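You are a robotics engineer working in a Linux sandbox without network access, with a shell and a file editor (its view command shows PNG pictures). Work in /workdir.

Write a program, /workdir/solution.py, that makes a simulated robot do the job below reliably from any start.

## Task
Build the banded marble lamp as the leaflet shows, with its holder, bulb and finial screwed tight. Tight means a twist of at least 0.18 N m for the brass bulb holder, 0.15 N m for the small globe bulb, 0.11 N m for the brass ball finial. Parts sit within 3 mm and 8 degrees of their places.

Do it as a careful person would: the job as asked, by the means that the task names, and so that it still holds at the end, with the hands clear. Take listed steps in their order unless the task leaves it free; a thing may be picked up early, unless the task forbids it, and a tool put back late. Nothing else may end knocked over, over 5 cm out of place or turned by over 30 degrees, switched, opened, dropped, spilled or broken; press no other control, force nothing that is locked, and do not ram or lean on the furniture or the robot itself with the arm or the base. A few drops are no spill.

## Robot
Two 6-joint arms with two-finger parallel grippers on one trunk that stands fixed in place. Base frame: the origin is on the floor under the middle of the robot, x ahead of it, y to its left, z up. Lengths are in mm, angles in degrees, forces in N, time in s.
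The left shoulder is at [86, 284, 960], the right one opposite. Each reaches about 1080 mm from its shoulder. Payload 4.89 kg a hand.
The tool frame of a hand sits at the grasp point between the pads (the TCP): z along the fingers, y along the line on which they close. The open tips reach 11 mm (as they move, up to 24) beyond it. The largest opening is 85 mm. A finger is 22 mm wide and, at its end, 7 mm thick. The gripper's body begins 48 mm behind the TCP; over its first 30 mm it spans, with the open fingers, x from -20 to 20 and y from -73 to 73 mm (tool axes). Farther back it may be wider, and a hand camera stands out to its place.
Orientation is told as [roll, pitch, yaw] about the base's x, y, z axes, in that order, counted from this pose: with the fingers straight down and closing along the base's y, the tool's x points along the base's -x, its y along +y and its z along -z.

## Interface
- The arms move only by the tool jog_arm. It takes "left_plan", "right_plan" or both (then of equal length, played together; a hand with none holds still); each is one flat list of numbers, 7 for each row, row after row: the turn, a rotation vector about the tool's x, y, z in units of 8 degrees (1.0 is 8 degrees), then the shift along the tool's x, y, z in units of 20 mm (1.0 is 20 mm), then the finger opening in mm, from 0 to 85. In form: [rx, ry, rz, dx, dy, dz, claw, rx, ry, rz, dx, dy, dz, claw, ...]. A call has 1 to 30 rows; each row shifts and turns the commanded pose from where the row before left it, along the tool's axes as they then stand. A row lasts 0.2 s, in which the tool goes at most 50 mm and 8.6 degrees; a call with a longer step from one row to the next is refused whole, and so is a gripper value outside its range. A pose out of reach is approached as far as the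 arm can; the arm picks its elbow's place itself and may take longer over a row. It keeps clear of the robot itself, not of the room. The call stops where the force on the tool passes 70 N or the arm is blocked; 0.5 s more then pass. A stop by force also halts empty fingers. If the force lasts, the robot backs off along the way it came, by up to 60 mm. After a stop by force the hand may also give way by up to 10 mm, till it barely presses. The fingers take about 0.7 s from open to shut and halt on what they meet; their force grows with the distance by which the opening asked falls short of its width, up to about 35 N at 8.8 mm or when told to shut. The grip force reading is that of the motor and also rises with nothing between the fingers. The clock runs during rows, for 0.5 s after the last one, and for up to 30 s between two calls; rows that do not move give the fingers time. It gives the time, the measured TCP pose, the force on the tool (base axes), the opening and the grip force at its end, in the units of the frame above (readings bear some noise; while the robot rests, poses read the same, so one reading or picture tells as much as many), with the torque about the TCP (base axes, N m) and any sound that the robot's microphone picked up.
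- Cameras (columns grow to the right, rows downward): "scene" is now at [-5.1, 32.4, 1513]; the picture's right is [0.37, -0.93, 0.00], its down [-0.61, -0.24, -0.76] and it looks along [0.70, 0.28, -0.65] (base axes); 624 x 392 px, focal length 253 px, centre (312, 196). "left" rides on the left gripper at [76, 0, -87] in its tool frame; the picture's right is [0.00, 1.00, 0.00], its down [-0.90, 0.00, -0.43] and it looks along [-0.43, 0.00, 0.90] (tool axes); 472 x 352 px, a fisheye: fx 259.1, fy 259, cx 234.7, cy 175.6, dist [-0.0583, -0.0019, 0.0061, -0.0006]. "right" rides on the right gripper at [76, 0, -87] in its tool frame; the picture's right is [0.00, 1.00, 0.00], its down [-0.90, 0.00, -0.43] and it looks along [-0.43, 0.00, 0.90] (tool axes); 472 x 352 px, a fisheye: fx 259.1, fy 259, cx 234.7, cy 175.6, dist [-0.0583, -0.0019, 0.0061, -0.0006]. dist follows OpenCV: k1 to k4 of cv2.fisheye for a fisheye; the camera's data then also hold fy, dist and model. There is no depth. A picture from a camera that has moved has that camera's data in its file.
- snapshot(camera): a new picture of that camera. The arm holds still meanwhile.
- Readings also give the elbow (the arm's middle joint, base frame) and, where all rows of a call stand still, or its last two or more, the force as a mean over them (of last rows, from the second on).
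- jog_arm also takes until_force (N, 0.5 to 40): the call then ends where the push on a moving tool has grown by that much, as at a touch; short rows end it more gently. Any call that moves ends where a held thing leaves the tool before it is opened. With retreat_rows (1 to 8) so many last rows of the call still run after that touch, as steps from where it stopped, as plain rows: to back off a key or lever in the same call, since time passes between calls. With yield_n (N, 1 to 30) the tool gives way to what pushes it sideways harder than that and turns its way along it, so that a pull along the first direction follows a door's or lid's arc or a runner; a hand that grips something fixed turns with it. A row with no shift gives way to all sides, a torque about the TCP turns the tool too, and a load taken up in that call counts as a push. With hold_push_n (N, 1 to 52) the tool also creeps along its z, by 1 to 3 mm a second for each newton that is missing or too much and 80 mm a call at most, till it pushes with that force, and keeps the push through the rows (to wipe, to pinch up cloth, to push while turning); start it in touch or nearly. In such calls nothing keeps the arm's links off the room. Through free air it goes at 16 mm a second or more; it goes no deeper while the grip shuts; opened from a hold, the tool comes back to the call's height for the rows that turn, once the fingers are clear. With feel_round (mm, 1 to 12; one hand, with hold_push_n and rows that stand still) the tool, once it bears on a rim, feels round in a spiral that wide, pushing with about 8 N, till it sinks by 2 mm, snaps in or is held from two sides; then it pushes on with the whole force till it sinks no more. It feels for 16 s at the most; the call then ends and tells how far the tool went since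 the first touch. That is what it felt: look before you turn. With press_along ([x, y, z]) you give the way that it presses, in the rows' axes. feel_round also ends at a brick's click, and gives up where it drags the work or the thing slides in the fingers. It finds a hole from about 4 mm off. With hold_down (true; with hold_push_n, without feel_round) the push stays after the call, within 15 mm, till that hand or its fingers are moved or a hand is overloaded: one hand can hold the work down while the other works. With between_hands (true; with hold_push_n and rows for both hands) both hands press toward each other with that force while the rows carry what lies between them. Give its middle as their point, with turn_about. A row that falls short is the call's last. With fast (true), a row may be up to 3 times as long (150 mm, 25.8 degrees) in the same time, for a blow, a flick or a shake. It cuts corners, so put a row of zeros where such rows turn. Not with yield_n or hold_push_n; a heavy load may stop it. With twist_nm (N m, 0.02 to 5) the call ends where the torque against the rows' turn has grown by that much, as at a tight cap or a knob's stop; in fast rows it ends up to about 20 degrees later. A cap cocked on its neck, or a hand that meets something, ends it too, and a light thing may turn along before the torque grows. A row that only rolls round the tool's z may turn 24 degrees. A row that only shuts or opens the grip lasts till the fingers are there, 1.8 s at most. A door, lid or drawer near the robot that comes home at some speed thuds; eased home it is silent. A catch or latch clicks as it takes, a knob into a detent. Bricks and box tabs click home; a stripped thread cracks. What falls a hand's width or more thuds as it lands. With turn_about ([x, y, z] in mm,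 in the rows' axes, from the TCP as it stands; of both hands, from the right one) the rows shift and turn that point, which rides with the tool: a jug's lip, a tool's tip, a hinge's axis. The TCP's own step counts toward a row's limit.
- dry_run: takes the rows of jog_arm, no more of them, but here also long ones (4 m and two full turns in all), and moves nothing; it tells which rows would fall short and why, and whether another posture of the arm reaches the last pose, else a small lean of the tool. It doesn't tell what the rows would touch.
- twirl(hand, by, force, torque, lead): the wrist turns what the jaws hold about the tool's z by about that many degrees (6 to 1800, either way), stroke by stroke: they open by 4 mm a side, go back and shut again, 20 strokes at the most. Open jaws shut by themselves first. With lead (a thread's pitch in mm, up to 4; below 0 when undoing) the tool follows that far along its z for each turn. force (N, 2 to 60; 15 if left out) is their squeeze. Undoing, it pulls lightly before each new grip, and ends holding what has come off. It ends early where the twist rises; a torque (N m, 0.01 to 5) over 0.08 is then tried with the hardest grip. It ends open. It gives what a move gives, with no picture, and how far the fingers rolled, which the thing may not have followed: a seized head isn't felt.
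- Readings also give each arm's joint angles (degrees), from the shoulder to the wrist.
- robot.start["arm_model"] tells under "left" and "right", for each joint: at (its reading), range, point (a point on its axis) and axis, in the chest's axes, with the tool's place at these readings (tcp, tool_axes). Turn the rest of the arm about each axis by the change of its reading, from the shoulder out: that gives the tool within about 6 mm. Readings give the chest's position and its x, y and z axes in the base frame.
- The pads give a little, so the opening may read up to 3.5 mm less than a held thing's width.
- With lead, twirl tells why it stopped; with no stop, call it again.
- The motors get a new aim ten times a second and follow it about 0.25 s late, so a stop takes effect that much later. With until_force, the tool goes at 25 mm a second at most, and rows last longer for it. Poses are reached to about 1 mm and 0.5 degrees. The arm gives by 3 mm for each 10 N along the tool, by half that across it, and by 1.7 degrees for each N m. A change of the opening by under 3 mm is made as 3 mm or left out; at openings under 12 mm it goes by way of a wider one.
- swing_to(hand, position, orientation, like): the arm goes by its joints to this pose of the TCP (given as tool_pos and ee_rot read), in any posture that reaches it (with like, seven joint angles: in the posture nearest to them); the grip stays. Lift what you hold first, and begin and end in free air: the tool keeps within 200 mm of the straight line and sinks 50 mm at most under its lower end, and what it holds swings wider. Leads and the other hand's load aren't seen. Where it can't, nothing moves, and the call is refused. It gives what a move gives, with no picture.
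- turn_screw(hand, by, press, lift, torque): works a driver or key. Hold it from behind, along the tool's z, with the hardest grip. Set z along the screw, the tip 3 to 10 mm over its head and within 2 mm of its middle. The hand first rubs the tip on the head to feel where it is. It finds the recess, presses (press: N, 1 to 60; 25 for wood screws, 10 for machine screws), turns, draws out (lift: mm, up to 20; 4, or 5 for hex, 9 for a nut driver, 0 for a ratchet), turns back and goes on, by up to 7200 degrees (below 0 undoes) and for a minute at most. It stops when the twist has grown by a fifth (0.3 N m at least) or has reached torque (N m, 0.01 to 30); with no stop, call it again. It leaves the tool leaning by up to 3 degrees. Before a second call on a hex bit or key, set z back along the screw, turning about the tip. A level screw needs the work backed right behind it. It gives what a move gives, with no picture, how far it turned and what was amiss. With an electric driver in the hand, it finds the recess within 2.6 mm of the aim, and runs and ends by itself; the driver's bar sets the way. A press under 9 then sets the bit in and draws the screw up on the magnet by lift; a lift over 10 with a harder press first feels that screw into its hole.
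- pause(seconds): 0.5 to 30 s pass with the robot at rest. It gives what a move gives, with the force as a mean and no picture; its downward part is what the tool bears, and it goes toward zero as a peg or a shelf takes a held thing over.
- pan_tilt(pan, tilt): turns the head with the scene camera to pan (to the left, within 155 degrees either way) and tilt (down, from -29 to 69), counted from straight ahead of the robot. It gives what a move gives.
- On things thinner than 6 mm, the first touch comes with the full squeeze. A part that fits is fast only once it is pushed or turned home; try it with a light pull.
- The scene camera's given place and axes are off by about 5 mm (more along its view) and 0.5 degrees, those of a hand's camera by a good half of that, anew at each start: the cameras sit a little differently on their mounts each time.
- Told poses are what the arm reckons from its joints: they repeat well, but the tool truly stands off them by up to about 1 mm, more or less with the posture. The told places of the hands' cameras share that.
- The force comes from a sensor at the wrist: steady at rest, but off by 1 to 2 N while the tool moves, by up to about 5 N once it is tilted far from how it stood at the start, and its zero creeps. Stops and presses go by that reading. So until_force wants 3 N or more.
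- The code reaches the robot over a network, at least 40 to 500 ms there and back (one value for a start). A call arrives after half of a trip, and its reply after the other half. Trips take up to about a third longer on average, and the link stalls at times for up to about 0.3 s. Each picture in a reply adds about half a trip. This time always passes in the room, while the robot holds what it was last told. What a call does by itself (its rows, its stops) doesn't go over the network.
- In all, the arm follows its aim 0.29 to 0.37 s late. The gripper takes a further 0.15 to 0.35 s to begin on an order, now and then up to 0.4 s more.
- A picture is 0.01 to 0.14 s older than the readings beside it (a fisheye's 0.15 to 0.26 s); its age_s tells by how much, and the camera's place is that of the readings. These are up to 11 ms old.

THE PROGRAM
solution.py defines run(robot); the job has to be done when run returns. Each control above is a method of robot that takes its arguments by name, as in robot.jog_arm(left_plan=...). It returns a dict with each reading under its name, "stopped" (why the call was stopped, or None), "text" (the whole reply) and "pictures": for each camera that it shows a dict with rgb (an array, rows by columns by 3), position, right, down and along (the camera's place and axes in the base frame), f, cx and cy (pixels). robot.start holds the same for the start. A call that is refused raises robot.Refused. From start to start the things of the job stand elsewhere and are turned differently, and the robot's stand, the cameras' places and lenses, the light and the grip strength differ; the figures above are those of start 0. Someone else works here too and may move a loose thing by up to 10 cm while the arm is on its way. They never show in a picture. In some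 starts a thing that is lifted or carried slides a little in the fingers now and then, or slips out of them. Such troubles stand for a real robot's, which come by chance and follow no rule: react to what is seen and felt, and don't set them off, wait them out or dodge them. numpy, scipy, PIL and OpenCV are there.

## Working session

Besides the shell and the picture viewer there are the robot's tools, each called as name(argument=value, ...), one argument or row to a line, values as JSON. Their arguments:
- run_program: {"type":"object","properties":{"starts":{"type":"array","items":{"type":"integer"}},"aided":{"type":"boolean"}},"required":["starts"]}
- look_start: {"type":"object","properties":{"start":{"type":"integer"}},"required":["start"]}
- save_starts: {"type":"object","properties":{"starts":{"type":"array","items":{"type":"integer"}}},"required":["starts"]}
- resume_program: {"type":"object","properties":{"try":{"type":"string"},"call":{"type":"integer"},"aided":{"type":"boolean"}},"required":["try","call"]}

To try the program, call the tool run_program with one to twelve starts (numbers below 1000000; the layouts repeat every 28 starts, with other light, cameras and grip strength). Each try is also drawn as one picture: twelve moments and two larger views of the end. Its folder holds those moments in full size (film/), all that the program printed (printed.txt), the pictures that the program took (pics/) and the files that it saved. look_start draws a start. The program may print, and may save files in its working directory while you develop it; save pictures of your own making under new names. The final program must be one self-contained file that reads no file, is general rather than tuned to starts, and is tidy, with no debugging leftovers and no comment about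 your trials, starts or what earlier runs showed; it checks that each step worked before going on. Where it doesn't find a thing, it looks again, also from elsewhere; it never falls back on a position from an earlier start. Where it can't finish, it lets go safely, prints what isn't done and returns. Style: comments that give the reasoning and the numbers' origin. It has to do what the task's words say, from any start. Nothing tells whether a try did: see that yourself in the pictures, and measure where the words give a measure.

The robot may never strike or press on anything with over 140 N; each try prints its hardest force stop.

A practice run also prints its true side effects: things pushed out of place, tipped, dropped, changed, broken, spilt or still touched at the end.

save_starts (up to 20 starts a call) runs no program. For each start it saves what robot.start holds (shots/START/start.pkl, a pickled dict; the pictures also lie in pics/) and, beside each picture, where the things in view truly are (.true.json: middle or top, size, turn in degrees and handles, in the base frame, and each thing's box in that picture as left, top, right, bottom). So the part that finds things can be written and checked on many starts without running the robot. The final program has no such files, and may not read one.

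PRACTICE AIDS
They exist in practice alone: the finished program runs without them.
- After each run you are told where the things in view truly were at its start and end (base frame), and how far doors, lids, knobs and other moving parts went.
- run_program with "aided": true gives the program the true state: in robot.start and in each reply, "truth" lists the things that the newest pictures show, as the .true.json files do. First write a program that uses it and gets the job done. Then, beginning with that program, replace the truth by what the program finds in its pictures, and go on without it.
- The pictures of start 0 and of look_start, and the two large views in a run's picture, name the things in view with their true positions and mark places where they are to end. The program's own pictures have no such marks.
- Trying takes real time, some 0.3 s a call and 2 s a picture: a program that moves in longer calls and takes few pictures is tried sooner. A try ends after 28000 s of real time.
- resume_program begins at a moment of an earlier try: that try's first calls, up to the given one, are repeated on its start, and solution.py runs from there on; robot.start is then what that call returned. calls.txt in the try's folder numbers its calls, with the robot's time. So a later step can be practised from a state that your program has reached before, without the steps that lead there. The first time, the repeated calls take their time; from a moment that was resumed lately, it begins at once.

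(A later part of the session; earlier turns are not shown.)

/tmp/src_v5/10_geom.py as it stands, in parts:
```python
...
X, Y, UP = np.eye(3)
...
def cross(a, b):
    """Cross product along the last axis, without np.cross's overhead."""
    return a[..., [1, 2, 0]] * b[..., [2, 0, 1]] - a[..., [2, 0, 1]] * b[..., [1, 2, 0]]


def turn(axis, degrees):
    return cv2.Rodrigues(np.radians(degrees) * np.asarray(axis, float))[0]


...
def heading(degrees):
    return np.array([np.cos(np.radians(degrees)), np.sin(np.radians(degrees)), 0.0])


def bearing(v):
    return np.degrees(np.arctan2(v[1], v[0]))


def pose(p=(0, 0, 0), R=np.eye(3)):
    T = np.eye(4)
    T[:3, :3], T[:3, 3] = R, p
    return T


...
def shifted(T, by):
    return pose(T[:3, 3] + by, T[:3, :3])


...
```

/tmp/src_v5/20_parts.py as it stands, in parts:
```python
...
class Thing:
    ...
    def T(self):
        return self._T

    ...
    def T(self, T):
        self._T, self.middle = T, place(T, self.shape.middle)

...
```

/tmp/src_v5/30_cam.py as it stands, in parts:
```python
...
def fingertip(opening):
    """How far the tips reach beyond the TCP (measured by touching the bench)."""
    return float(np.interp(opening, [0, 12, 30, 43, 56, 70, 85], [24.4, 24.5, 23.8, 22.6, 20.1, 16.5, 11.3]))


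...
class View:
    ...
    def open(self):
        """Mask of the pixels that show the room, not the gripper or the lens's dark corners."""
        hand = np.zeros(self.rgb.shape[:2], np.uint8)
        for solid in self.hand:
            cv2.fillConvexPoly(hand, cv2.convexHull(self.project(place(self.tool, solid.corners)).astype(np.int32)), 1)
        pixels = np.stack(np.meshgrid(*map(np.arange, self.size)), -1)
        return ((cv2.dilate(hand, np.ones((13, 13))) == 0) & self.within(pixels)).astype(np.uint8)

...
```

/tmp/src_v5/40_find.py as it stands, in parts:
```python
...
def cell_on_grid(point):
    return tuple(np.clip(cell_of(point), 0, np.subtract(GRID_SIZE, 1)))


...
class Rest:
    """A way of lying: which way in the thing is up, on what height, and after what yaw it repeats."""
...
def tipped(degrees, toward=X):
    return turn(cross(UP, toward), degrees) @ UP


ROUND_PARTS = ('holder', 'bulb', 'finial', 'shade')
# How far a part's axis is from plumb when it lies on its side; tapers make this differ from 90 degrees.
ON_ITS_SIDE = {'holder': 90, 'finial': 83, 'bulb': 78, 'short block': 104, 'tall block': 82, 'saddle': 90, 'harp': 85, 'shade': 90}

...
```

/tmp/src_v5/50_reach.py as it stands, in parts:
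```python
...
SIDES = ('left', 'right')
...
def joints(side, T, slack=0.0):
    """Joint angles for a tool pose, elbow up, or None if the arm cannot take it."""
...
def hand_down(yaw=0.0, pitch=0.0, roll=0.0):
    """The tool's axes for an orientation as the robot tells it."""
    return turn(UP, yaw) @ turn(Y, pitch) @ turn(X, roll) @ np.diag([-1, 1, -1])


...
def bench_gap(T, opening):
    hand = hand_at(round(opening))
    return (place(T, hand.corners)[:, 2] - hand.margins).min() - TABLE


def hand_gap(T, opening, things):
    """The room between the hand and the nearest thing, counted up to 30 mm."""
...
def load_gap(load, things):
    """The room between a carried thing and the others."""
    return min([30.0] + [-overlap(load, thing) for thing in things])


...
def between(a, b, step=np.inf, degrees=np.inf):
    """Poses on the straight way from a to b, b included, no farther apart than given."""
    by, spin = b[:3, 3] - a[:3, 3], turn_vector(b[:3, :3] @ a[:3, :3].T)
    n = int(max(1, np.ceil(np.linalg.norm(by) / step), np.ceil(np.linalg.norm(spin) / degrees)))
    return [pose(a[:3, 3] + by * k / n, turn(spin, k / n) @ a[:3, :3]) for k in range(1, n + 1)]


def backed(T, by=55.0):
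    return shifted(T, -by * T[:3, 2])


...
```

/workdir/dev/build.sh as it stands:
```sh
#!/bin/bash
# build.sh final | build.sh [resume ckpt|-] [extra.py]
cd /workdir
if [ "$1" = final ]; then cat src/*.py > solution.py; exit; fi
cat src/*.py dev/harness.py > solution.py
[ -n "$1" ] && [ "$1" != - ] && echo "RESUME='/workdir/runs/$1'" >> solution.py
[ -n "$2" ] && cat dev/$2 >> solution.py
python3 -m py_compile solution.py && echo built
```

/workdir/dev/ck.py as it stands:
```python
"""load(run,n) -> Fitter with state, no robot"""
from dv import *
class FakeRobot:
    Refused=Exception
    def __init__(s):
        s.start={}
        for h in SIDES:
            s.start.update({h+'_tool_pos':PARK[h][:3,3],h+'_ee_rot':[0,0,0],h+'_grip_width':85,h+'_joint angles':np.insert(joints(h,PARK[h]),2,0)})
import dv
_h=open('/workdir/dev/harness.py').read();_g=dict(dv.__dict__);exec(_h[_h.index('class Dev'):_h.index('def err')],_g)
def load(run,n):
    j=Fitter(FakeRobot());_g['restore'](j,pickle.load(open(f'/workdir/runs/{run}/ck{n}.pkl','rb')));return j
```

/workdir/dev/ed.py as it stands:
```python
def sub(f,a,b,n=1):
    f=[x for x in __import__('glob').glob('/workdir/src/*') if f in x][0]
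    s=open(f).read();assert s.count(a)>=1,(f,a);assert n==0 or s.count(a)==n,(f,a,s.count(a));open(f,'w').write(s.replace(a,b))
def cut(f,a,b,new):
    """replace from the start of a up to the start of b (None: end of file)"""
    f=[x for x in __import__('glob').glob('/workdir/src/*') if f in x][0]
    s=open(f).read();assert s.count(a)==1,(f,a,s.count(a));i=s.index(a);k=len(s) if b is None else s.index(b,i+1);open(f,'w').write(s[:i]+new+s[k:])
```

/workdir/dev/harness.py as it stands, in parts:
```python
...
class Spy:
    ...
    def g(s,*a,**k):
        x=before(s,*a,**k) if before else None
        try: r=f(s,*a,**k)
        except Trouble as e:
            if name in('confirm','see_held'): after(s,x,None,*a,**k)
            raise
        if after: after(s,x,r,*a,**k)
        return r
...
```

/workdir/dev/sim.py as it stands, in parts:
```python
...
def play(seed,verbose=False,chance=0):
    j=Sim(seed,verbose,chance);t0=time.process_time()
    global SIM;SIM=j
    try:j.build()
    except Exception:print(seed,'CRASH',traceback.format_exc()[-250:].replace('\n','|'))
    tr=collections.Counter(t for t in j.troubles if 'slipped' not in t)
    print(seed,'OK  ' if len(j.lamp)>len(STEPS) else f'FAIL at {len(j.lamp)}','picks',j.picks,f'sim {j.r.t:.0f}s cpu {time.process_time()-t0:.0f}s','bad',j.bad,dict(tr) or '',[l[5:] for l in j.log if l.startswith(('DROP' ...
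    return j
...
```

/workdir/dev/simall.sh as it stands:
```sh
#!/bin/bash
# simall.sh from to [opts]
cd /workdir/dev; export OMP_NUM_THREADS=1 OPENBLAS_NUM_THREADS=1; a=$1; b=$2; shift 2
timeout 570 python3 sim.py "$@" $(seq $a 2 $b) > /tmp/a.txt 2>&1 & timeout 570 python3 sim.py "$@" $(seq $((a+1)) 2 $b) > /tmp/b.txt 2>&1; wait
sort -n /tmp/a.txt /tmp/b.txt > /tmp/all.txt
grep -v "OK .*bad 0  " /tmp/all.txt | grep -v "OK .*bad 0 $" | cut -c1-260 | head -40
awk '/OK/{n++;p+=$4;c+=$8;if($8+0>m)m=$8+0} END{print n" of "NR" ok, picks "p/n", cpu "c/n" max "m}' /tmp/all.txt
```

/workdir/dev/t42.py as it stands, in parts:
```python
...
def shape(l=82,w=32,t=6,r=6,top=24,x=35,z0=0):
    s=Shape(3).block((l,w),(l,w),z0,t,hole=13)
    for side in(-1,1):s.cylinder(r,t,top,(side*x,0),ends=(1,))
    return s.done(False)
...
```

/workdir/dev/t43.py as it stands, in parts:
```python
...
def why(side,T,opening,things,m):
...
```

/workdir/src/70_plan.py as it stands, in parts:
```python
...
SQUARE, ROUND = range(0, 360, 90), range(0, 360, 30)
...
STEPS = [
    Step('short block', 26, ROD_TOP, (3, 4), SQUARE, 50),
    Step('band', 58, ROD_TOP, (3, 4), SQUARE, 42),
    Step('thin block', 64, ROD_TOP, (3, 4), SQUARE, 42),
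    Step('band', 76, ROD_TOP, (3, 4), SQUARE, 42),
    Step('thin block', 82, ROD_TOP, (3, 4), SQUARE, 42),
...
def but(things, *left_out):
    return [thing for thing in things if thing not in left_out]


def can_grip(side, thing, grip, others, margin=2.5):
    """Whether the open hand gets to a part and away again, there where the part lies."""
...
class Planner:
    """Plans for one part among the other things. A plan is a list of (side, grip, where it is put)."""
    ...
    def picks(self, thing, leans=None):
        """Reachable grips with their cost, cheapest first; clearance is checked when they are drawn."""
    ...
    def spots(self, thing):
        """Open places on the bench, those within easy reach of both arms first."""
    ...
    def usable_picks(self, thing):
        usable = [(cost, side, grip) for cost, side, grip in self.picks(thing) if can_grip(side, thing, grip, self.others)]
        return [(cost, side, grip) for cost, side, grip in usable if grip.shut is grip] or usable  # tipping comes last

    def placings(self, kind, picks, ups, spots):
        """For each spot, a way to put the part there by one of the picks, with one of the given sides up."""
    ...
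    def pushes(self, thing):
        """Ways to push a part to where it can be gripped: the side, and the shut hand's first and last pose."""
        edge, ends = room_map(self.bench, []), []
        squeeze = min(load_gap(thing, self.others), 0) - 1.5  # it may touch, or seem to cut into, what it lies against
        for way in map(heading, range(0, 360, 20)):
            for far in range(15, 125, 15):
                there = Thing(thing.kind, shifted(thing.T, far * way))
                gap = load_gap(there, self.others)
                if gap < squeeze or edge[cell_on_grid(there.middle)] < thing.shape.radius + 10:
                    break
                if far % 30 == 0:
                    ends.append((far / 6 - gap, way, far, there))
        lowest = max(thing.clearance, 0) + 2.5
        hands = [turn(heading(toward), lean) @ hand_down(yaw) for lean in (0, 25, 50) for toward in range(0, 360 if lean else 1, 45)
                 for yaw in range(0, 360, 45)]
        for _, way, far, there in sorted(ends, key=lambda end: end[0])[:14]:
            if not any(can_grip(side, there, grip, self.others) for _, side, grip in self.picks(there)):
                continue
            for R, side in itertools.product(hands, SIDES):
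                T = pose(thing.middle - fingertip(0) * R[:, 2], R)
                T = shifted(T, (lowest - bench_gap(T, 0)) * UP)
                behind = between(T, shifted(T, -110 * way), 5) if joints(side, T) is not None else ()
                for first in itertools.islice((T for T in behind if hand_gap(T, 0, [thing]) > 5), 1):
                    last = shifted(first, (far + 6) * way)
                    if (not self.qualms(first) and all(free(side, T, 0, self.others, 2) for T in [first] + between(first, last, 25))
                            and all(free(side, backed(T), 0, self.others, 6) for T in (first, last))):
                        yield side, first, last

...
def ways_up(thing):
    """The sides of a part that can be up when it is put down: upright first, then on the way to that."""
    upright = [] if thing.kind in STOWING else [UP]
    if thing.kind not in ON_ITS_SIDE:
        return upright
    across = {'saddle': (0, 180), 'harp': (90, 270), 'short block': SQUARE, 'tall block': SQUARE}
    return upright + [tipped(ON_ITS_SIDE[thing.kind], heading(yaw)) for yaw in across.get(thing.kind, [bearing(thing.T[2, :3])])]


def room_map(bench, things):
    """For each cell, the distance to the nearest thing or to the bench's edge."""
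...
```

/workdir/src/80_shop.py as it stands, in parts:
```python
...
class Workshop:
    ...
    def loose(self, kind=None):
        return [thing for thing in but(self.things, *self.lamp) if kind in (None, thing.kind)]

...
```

View /tmp/m.png

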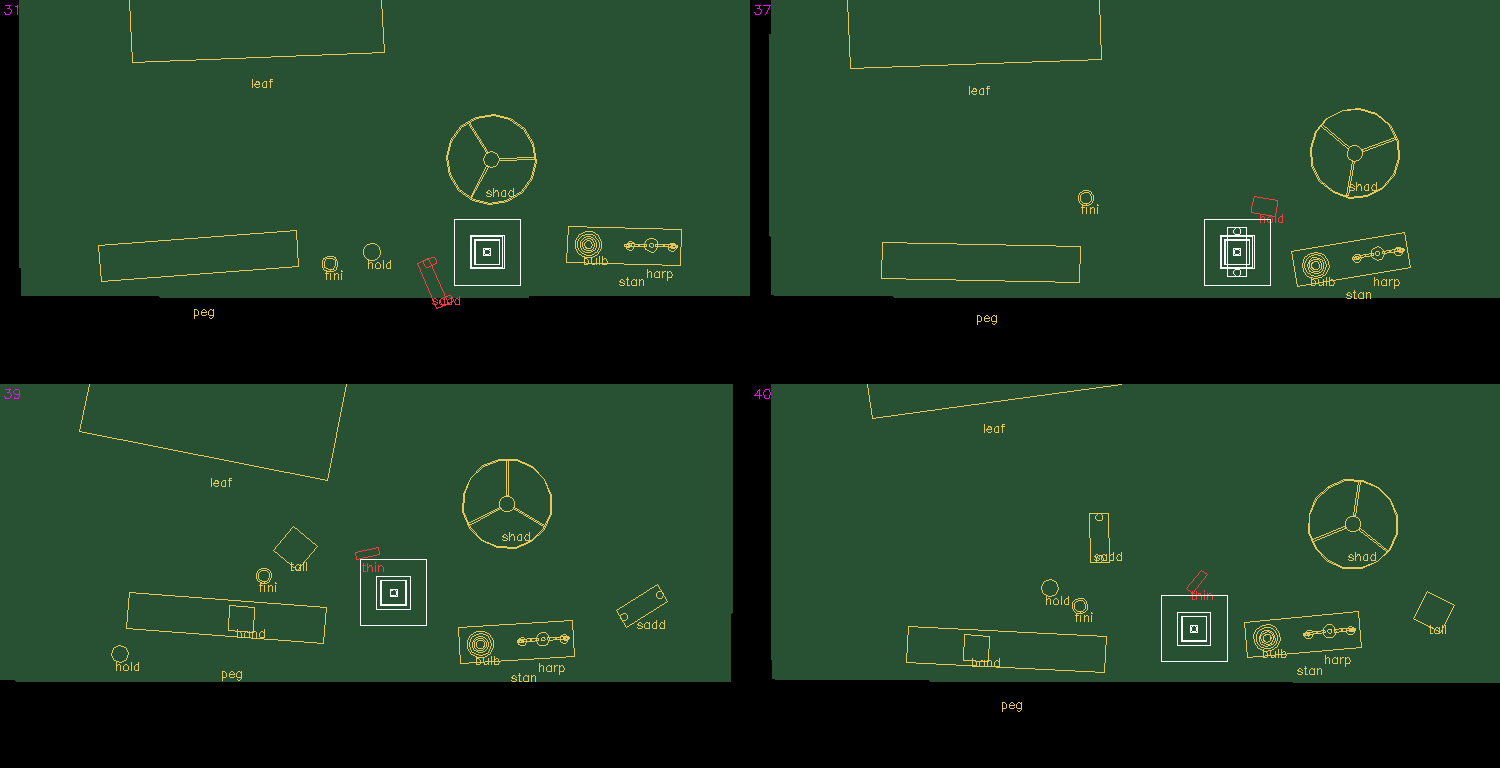

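```bash
cd /workdir/dev; export OMP_NUM_THREADS=1; grep -n "ON_ITS_SIDE" ../src/* | cut -c1-120; cat > t48.py <<'E'
from sim import *
import dv
dv.PATIENCE=2
for s in map(int,sys.argv[1:]):
    j=play(s,False,.002);step=STEPS[len(j.lamp)-1];part=j.loose(step.kind)[0]
    pickle.dump(([(t.kind,t.T,t.level) for t in j.things],j.things.index(part),j.bench,[j.things.index(t) for t in j.lamp]),open(f'/tmp/stuck{s}.pkl','wb'))
E
(python3 t48.py 31 39 >/dev/null &  python3 t48.py 37 40 > /dev/null; wait); cat > t49.py <<'E'
from dv import *
np.set_printoptions(precision=1,suppress=True)
for s in sys.argv[1:]:
    th,i,bench,lamp=pickle.load(open(f'/tmp/stuck{s}.pkl','rb'));TH=[Thing(*t) for t in th];part=TH[i]
    pl=Planner(but(TH,part),bench,away=[(TH[lamp[0]].middle,190)]);t0=time.process_time()
    P=pl.usable_picks(part);print(s,part.kind,part.middle,'picks',[(sd,g.lean,round(g.width),(part.T@g.G)[:3,2]) for c,sd,g in P])
    for up in ways_up(part):
        rest=Rest(part.kind,up,360).T;print('  up',up,[(round((rest@g.G)[2,1],2),round((rest@g.G)[2,2],2),round(bench_gap(rest@g.G,g.opening),1)) for c,sd,g in P])
    print('  placings',[(sd,th.middle) for sd,g,th in itertools.islice(pl.placings(part.kind,P,ways_up(part),pl.spots(part)),1)],f'{time.process_time()-t0:.0f}s')
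    print('  pushes',[(sd,a[:3,2],(b-a)[:3,3]) for sd,a,b in itertools.islice(pl.pushes(part),1)],f'{time.process_time()-t0:.0f}s')
E
python3 t49.py 31 37 39 40
```

```text
../src/40_find.py:143:ON_ITS_SIDE = {'holder': 90, 'finial': 83, 'bulb': 78, 'short block': 104, 'tall block': 82, 'sadd
../src/70_plan.py:354:    if thing.kind not in ON_ITS_SIDE:
../src/70_plan.py:357:    return upright + [tipped(ON_ITS_SIDE[thing.kind], heading(yaw)) for yaw in across.get(thing.ki
31 saddle [680.1  71.6 751.2] picks []
  up [0. 0. 1.] []
  up [1. 0. 0.] []
  up [-1.  0.  0.] []
  placings [] 0s
  pushes [] 0s
37 holder [805.7 -57.7 753.9] picks []
  up [0. 0. 1.] []
  up [0. 1. 0.] []
  placings [] 0s
  pushes [] 16s
39 thin block [867.5 187.5 760. ] picks [('left', 7, 40, array([-0., -0., -1.])), ('left', 8, 40, array([-0.2, -0. , -1. ]))]
  up [0. 0. 1.] [(np.float64(0.0), np.float64(-0.0), np.float64(-57.0)), (np.float64(0.0), np.float64(0.22), np.float64(-86.2))]
  placings [] 0s
  pushes [] 10sTraceback (most recent call last):
  File "/workdir/dev/t48.py", line 5, in <module>
    j=play(s,False,.002);step=STEPS[len(j.lamp)-1];part=j.loose(step.kind)[0]
                                                        ~~~~~~~~~~~~~~~~~~^^^
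IndexError: list index out of range
Traceback (most recent call last):
  File "/workdir/dev/t49.py", line 4, in <module>
    th,i,bench,lamp=pickle.load(open(f'/tmp/stuck{s}.pkl','rb'));TH=[Thing(*t) for t in th];part=TH[i]
                                ~~~~^^^^^^^^^^^^^^^^^^^^^^^^^^^
FileNotFoundError: [Errno 2] No such file or directory: '/tmp/stuck40.pkl'
```

```bash
cd /workdir/dev; export OMP_NUM_THREADS=1; python3 - <<'E'
from ed import *
sub('40_find',"""ON_ITS_SIDE = {'holder': 90, 'finial': 83, 'bulb': 78, 'short block': 104, 'tall block': 82, 'saddle': 90, 'harp': 85, 'shade': 90}""",
"""ON_ITS_SIDE = {'short block': 104, 'thin block': 90, 'tall block': 82, 'saddle': 90, 'holder': 90, 'bulb': 78, 'harp': 85,
               'shade': 90, 'finial': 83}""")
sub('70_plan',"""    across = {'saddle': (0, 180), 'harp': (90, 270), 'short block': SQUARE, 'tall block': SQUARE}
    return upright + [tipped(ON_ITS_SIDE[thing.kind], heading(yaw)) for yaw in across.get(thing.kind, [bearing(thing.T[2, :3])])]
""","""    yaws = [bearing(thing.T[2, :3])] if thing.kind in ROUND_PARTS else {'saddle': (90, 270), 'harp': (90, 270)}.get(thing.kind, SQUARE)
    return upright + [tipped(ON_ITS_SIDE[thing.kind], heading(yaw)) for yaw in yaws]
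""".replace("'saddle': (90, 270)","'saddle': (0, 180)"))
cut('70_plan',"        edge, ends = room_map","        lowest = max","""        edge, ends = room_map(self.bench, []), []
        squeeze = min(load_gap(thing, self.others), 0) - 1.5  # it may touch, or seem to cut into, what it lies against
        for way in map(heading, range(0, 360, 20)):
            for far in range(15, 125, 15):
                there = Thing(thing.kind, shifted(thing.T, far * way))
                gap, from_edge = load_gap(there, self.others), edge[cell_on_grid(there.middle)]
                if gap < squeeze or from_edge < min(thing.shape.radius + 10, edge[cell_on_grid(thing.middle)] + far / 3):
                    break
                if far > 15 and gap > 10 and any(can_grip(side, there, grip, self.others, 6) for _, side, grip in self.picks(there)):
                    ends.append((far, way))
                    break
""")
sub('70_plan',"""        for _, way, far, there in sorted(ends, key=lambda end: end[0])[:14]:
            if not any(can_grip(side, there, grip, self.others) for _, side, grip in self.picks(there)):
                continue
""","""        for far, way in sorted(ends, key=lambda end: end[0]):
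""")
E
./build.sh -; sed -n '/def pushes/,/def plan/p' ../src/70_plan.py; python3 t49.py 31 37 39; grep -n "def tipped" -A6 ../src/40_find.py
```

```text
built
    def pushes(self, thing):
        """Ways to push a part to where it can be gripped: the side, and the shut hand's first and last pose."""
        edge, ends = room_map(self.bench, []), []
        squeeze = min(load_gap(thing, self.others), 0) - 1.5  # it may touch, or seem to cut into, what it lies against
        for way in map(heading, range(0, 360, 20)):
            for far in range(15, 125, 15):
                there = Thing(thing.kind, shifted(thing.T, far * way))
                gap, from_edge = load_gap(there, self.others), edge[cell_on_grid(there.middle)]
                if gap < squeeze or from_edge < min(thing.shape.radius + 10, edge[cell_on_grid(thing.middle)] + far / 3):
                    break
                if far > 15 and gap > 10 and any(can_grip(side, there, grip, self.others, 6) for _, side, grip in self.picks(there)):
                    ends.append((far, way))
                    break
        lowest = max(thing.clearance, 0) + 2.5
        hands = [turn(heading(toward), lean) @ hand_down(yaw) for lean in (0, 25, 50) for toward in range(0, 360 if lean else 1, 45)
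                 for yaw in range(0, 360, 45)]
        for far, way in sorted(ends, key=lambda end: end[0]):
            for R, side in itertools.product(hands, SIDES):
                T = pose(thing.middle - fingertip(0) * R[:, 2], R)
                T = shifted(T, (lowest - bench_gap(T, 0)) * UP)
                behind = between(T, shifted(T, -110 * way), 5) if joints(side, T) is not None else ()
                for first in itertools.islice((T for T in behind if hand_gap(T, 0, [thing]) > 5), 1):
                    last = shifted(first, (far + 6) * way)
                    if (not self.qualms(first) and all(free(side, T, 0, self.others, 2) for T in [first] + between(first, last, 25))
                            and all(free(side, backed(T), 0, self.others, 6) for T in (first, last))):
                        yield side, first, last

    def plan(self, thing, regrips):
31 saddle [680.1  71.6 751.2] picks []
  up [0. 0. 1.] []
  up [1. 0. 0.] []
  up [-1.  0.  0.] []
  placings [] 0s
  pushes [('left', array([ 0.,  0., -1.]), array([85. , 71.3,  0. ]))] 1s
37 holder [805.7 -57.7 753.9] picks []
  up [0. 0. 1.] []
  up [0. 1. 0.] []
  placings [] 0s
  pushes [] 13s
39 thin block [867.5 187.5 760. ] picks [('left', 7, 40, array([-0., -0., -1.])), ('left', 8, 40, array([-0.2, -0. , -1. ]))]
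  up [0. 0. 1.] [(np.float64(0.0), np.float64(-0.0), np.float64(-57.0)), (np.float64(0.0), np.float64(0.22), np.float64(-86.2))]
  up [1. 0. 0.] [(np.float64(-1.0), np.float64(-0.0), np.float64(-49.8)), (np.float64(-1.0), np.float64(0.0), np.float64(-49.8))]
  up [0. 1. 0.] [(np.float64(-0.0), np.float64(-1.0), np.float64(12.4)), (np.float64(-0.0), np.float64(-0.97), np.float64(10.1))]
  up [-1.  0.  0.] [(np.float64(1.0), np.float64(-0.0), np.float64(-49.8)), (np.float64(1.0), np.float64(0.0), np.float64(-49.8))]
  up [-0. -1.  0.] [(np.float64(0.0), np.float64(1.0), np.float64(-145.9)), (np.float64(0.0), np.float64(0.97), np.float64(-150.2))]
  placings [('left', array([ 700., -210.,  760.]))] 0s
  pushes [('left', array([-0. , -0.4, -0.9]), array([-8.9, 50.2,  0. ]))] 5s
137:def tipped(degrees, toward=X):
138-    return turn(cross(UP, toward), degrees) @ UP
139-
140-
141-ROUND_PARTS = ('holder', 'bulb', 'finial', 'shade')
142-# How far a part's axis is from plumb when it lies on its side; tapers make this differ from 90 degrees.
143-ON_ITS_SIDE = {'short block': 104, 'thin block': 90, 'tall block': 82, 'saddle': 90, 'holder': 90, 'bulb': 78, 'harp': 85,
```

```bash
cd /workdir/dev; export OMP_NUM_THREADS=1; cat > t50.py <<'E'
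from t43 import *
th,i,bench,lamp=pickle.load(open(f'/tmp/stuck37.pkl','rb'));TH=[Thing(*t) for t in th];thing=TH[i];oth=but(TH,thing)
print(TH[lamp[0]].middle,thing.middle,thing.T[:3,2],load_gap(thing,oth))
lowest = max(thing.clearance, 0) + 2.5
hands = [turn(heading(toward), lean) @ hand_down(yaw) for lean in (0, 25, 50) for toward in range(0, 360 if lean else 1, 45) for yaw in range(0, 360, 45)]
for a in (280,300,80,60):
    way=heading(a);far=45;C=collections.Counter()
    for R, side in itertools.product(hands, SIDES):
        T = pose(thing.middle - fingertip(0) * R[:, 2], R);T = shifted(T, (lowest - bench_gap(T, 0)) * UP)
        behind = between(T, shifted(T, -110 * way), 5) if joints(side, T) is not None else ()
        for first in itertools.islice((T for T in behind if hand_gap(T, 0, [thing]) > 5), 1):
            last = shifted(first, (far + 6) * way)
            w=[why(side,T,0,oth,2) for T in [first] + between(first, last, 25)]+[why(side,backed(T),0,oth,6) for T in (first,last)]
            C[next((f'{k}{x[:16]}' for k,x in enumerate(w) if x),'ok')]+=1
    print(a,C.most_common(40))
E
python3 t50.py | cut -c1-900
```

```text
[730.  -12.  821.5] [805.7 -57.7 753.9] [0.2 1.  0. ] 4.7554982446952465
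280 [('0hand:foot -0.2', 12), ('0hand:foot -10.1', 12), ('0hand:foot -7.1', 8), ('0hand:foot -1.2', 7), ('0hand:foot -14.4', 7), ('0hand:foot -7.6', 6), ('0hand:foot -0.5', 4), ('0hand:foot -0.7', 4), ('0hand:foot 0.7', 4), ('0hand:foot -5.7', 4), ('0hand:foot -6.6', 4), ('0hand:foot -30.4', 4), ('0hand:foot -31.4', 4), ('0hand:foot -28.8', 4), ('0hand:foot -31.0', 4), ('0hand:foot -9.7', 4), ('0hand:foot -20.3', 4), ('0hand:foot -19.3', 4), ('0hand:foot -20.1', 4), ('0hand:tall block ', 3), ('0hand:foot -3.4', 3), ('0hand:foot -11.4', 2), ('0hand:foot -2.7', 2), ('0hand:foot -2.5', 2), ('0hand:foot 1.9', 2), ('0hand:foot -14.3', 2), ('0hand:foot -10.2', 2), ('0hand:foot -17.1', 2), ('0hand:foot -8.0', 2), ('0hand:foot -4.5', 2), ('0hand:foot -9.8', 2), ('0hand:foot -9.4', 2), ('0hand:foot -13.4', 2), ('0hand:foot -21.8', 2), ('0hand:stand -8.5', 2), ('0hand:foot -11.0', 2), ('0hand:foot
300 [('0hand:foot -10.5', 12), ('0hand:foot -10.8', 11), ('0hand:foot -11.2', 8), ('0hand:foot -12.1', 7), ('0hand:foot -15.8', 6), ('0hand:foot -15.3', 6), ('0hand:foot -10.3', 6), ('0hand:foot -10.2', 6), ('0hand:foot -10.1', 6), ('0hand:foot -12.0', 5), ('0hand:foot -14.4', 5), ('0hand:foot -18.0', 4), ('0hand:foot -30.6', 4), ('0hand:foot -31.3', 4), ('0hand:foot -30.1', 4), ('0hand:foot -31.7', 4), ('0hand:foot -13.9', 4), ('0hand:foot -16.9', 4), ('0hand:foot -17.2', 4), ('0hand:foot -11.8', 3), ('0hand:foot -9.3', 3), ('0hand:foot -14.1', 3), ('0hand:foot -11.0', 3), ('0hand:foot -12.3', 3), ('0hand:stand 1.6', 3), ('0hand:foot -11.4', 2), ('0hand:foot -12.8', 2), ('0hand:foot -11.3', 2), ('0hand:foot -10.4', 2), ('0hand:foot -15.2', 2), ('0hand:foot -13.5', 2), ('0hand:foot -15.5', 2), ('0hand:foot -7.9', 2), ('0hand:foot -11.6', 2), ('0hand:stand -8.5', 2), ('0hand:foot -16.4',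 
80 [('0hand:thin block ', 9), ('0hand:foot -3.7', 8), ('0hand:foot -28.3', 8), ('2arm:saddle -2.1', 7), ('0hand:shade -20.8', 6), ('0hand:tall block ', 5), ('2hand:thin block ', 4), ('0hand:saddle -11.', 4), ('0hand:saddle -6.3', 4), ('0hand:saddle -7.5', 4), ('0hand:foot -4.1', 4), ('0hand:foot -17.2', 4), ('0hand:stand -0.2', 4), ('0hand:stand -5.3', 4), ('0hand:harp -7.6', 4), ('0hand:stand -6.6', 4), ('0hand:stand -0.0', 3), ('0hand:shade -2.2', 2), ('0hand:foot -1.7', 2), ('0hand:shade -6.5', 2), ('0hand:shade -6.1', 2), ('0hand:shade -15.8', 2), ('0hand:shade -9.5', 2), ('0hand:foot 0.0', 2), ('0hand:foot -13.6', 2), ('0hand:foot -5.3', 2), ('0hand:foot -5.8', 2), ('0hand:bulb -5.6', 2), ('0hand:bulb -0.9', 2), ('0hand:foot -10.2', 2), ('0arm:foot -0.5', 2), ('0arm:foot -1.2', 2), ('0arm:foot -0.4', 2), ('0hand:foot -3.0', 2), ('0hand:foot -28.8', 2), ('0hand:foot -2.9', 2), ('0han
60 [('0hand:foot -22.0', 8), ('0hand:thin block ', 7), ('0hand:foot -10.2', 6), ('1hand:thin block ', 4), ('0arm:foot -5.7', 4), ('0arm:foot -4.0', 4), ('0arm:foot -5.1', 4), ('0hand:foot -10.1', 4), ('0hand:tall block ', 4), ('0hand:foot -22.5', 4), ('0hand:stand -0.4', 4), ('0hand:stand -2.6', 4), ('0hand:harp 1.0', 4), ('0hand:stand -7.3', 4), ('1hand:foot 0.6', 3), ('0hand:foot -13.5', 3), ('0arm:saddle -6.3', 3), ('0hand:stand -8.6', 3), ('1hand:saddle -3.0', 2), ('0hand:shade -2.2', 2), ('0hand:saddle -3.5', 2), ('0hand:foot -5.0', 2), ('0hand:shade -2.8', 2), ('0hand:bulb 0.7', 2), ('0hand:shade -9.3', 2), ('0hand:shade -7.4', 2), ('0hand:foot -11.1', 2), ('0hand:foot -13.3', 2), ('0hand:foot -11.3', 2), ('0hand:foot -10.9', 2), ('0hand:saddle -3.4', 2), ('0hand:foot -14.0', 2), ('0hand:bulb -9.4', 2), ('0arm:saddle -6.7', 2), ('0hand:saddle 1.1', 2), ('0hand:foot -13.4', 2), ('0h
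```

```bash
cd /workdir/dev; export OMP_NUM_THREADS=1; python3 - <<'E'
from ed import *
sub('70_plan',"for way in map(heading, range(0, 360, 20)):","for way in map(heading, range(0, 360, 15)):")
sub('70_plan',"""        for far, way in sorted(ends, key=lambda end: end[0]):
            for R, side in itertools.product(hands, SIDES):
                T = pose(thing.middle - fingertip(0) * R[:, 2], R)
""","""        # A push beside the middle turns the part, but may be all that there is room for.
        for aside, (far, way) in itertools.product((0, 8, -8), sorted(ends, key=lambda end: end[0])):
            for R, side in itertools.product(hands, SIDES):
                T = pose(thing.middle + aside * cross(UP, way) - fingertip(0) * R[:, 2], R)
""")
E
./build.sh -; python3 t49.py 37 | tail -1; ./simall.sh 0 27
```

```text
built
  pushes [('left', array([-0. , -0.8, -0.6]), array([  0., -36.,   0.]))] 23s
3 OK   picks 19 sim 1058s cpu 19s bad 0 {'the left arm finds no free way': 1} 
28 of 28 ok, picks 18.25, cpu 24.6071 max 36
```

```bash
cd /workdir/dev; rm -rf /tmp/src_v6; cp -r /workdir/src /tmp/src_v6; ./build.sh -
```

```text
built
```

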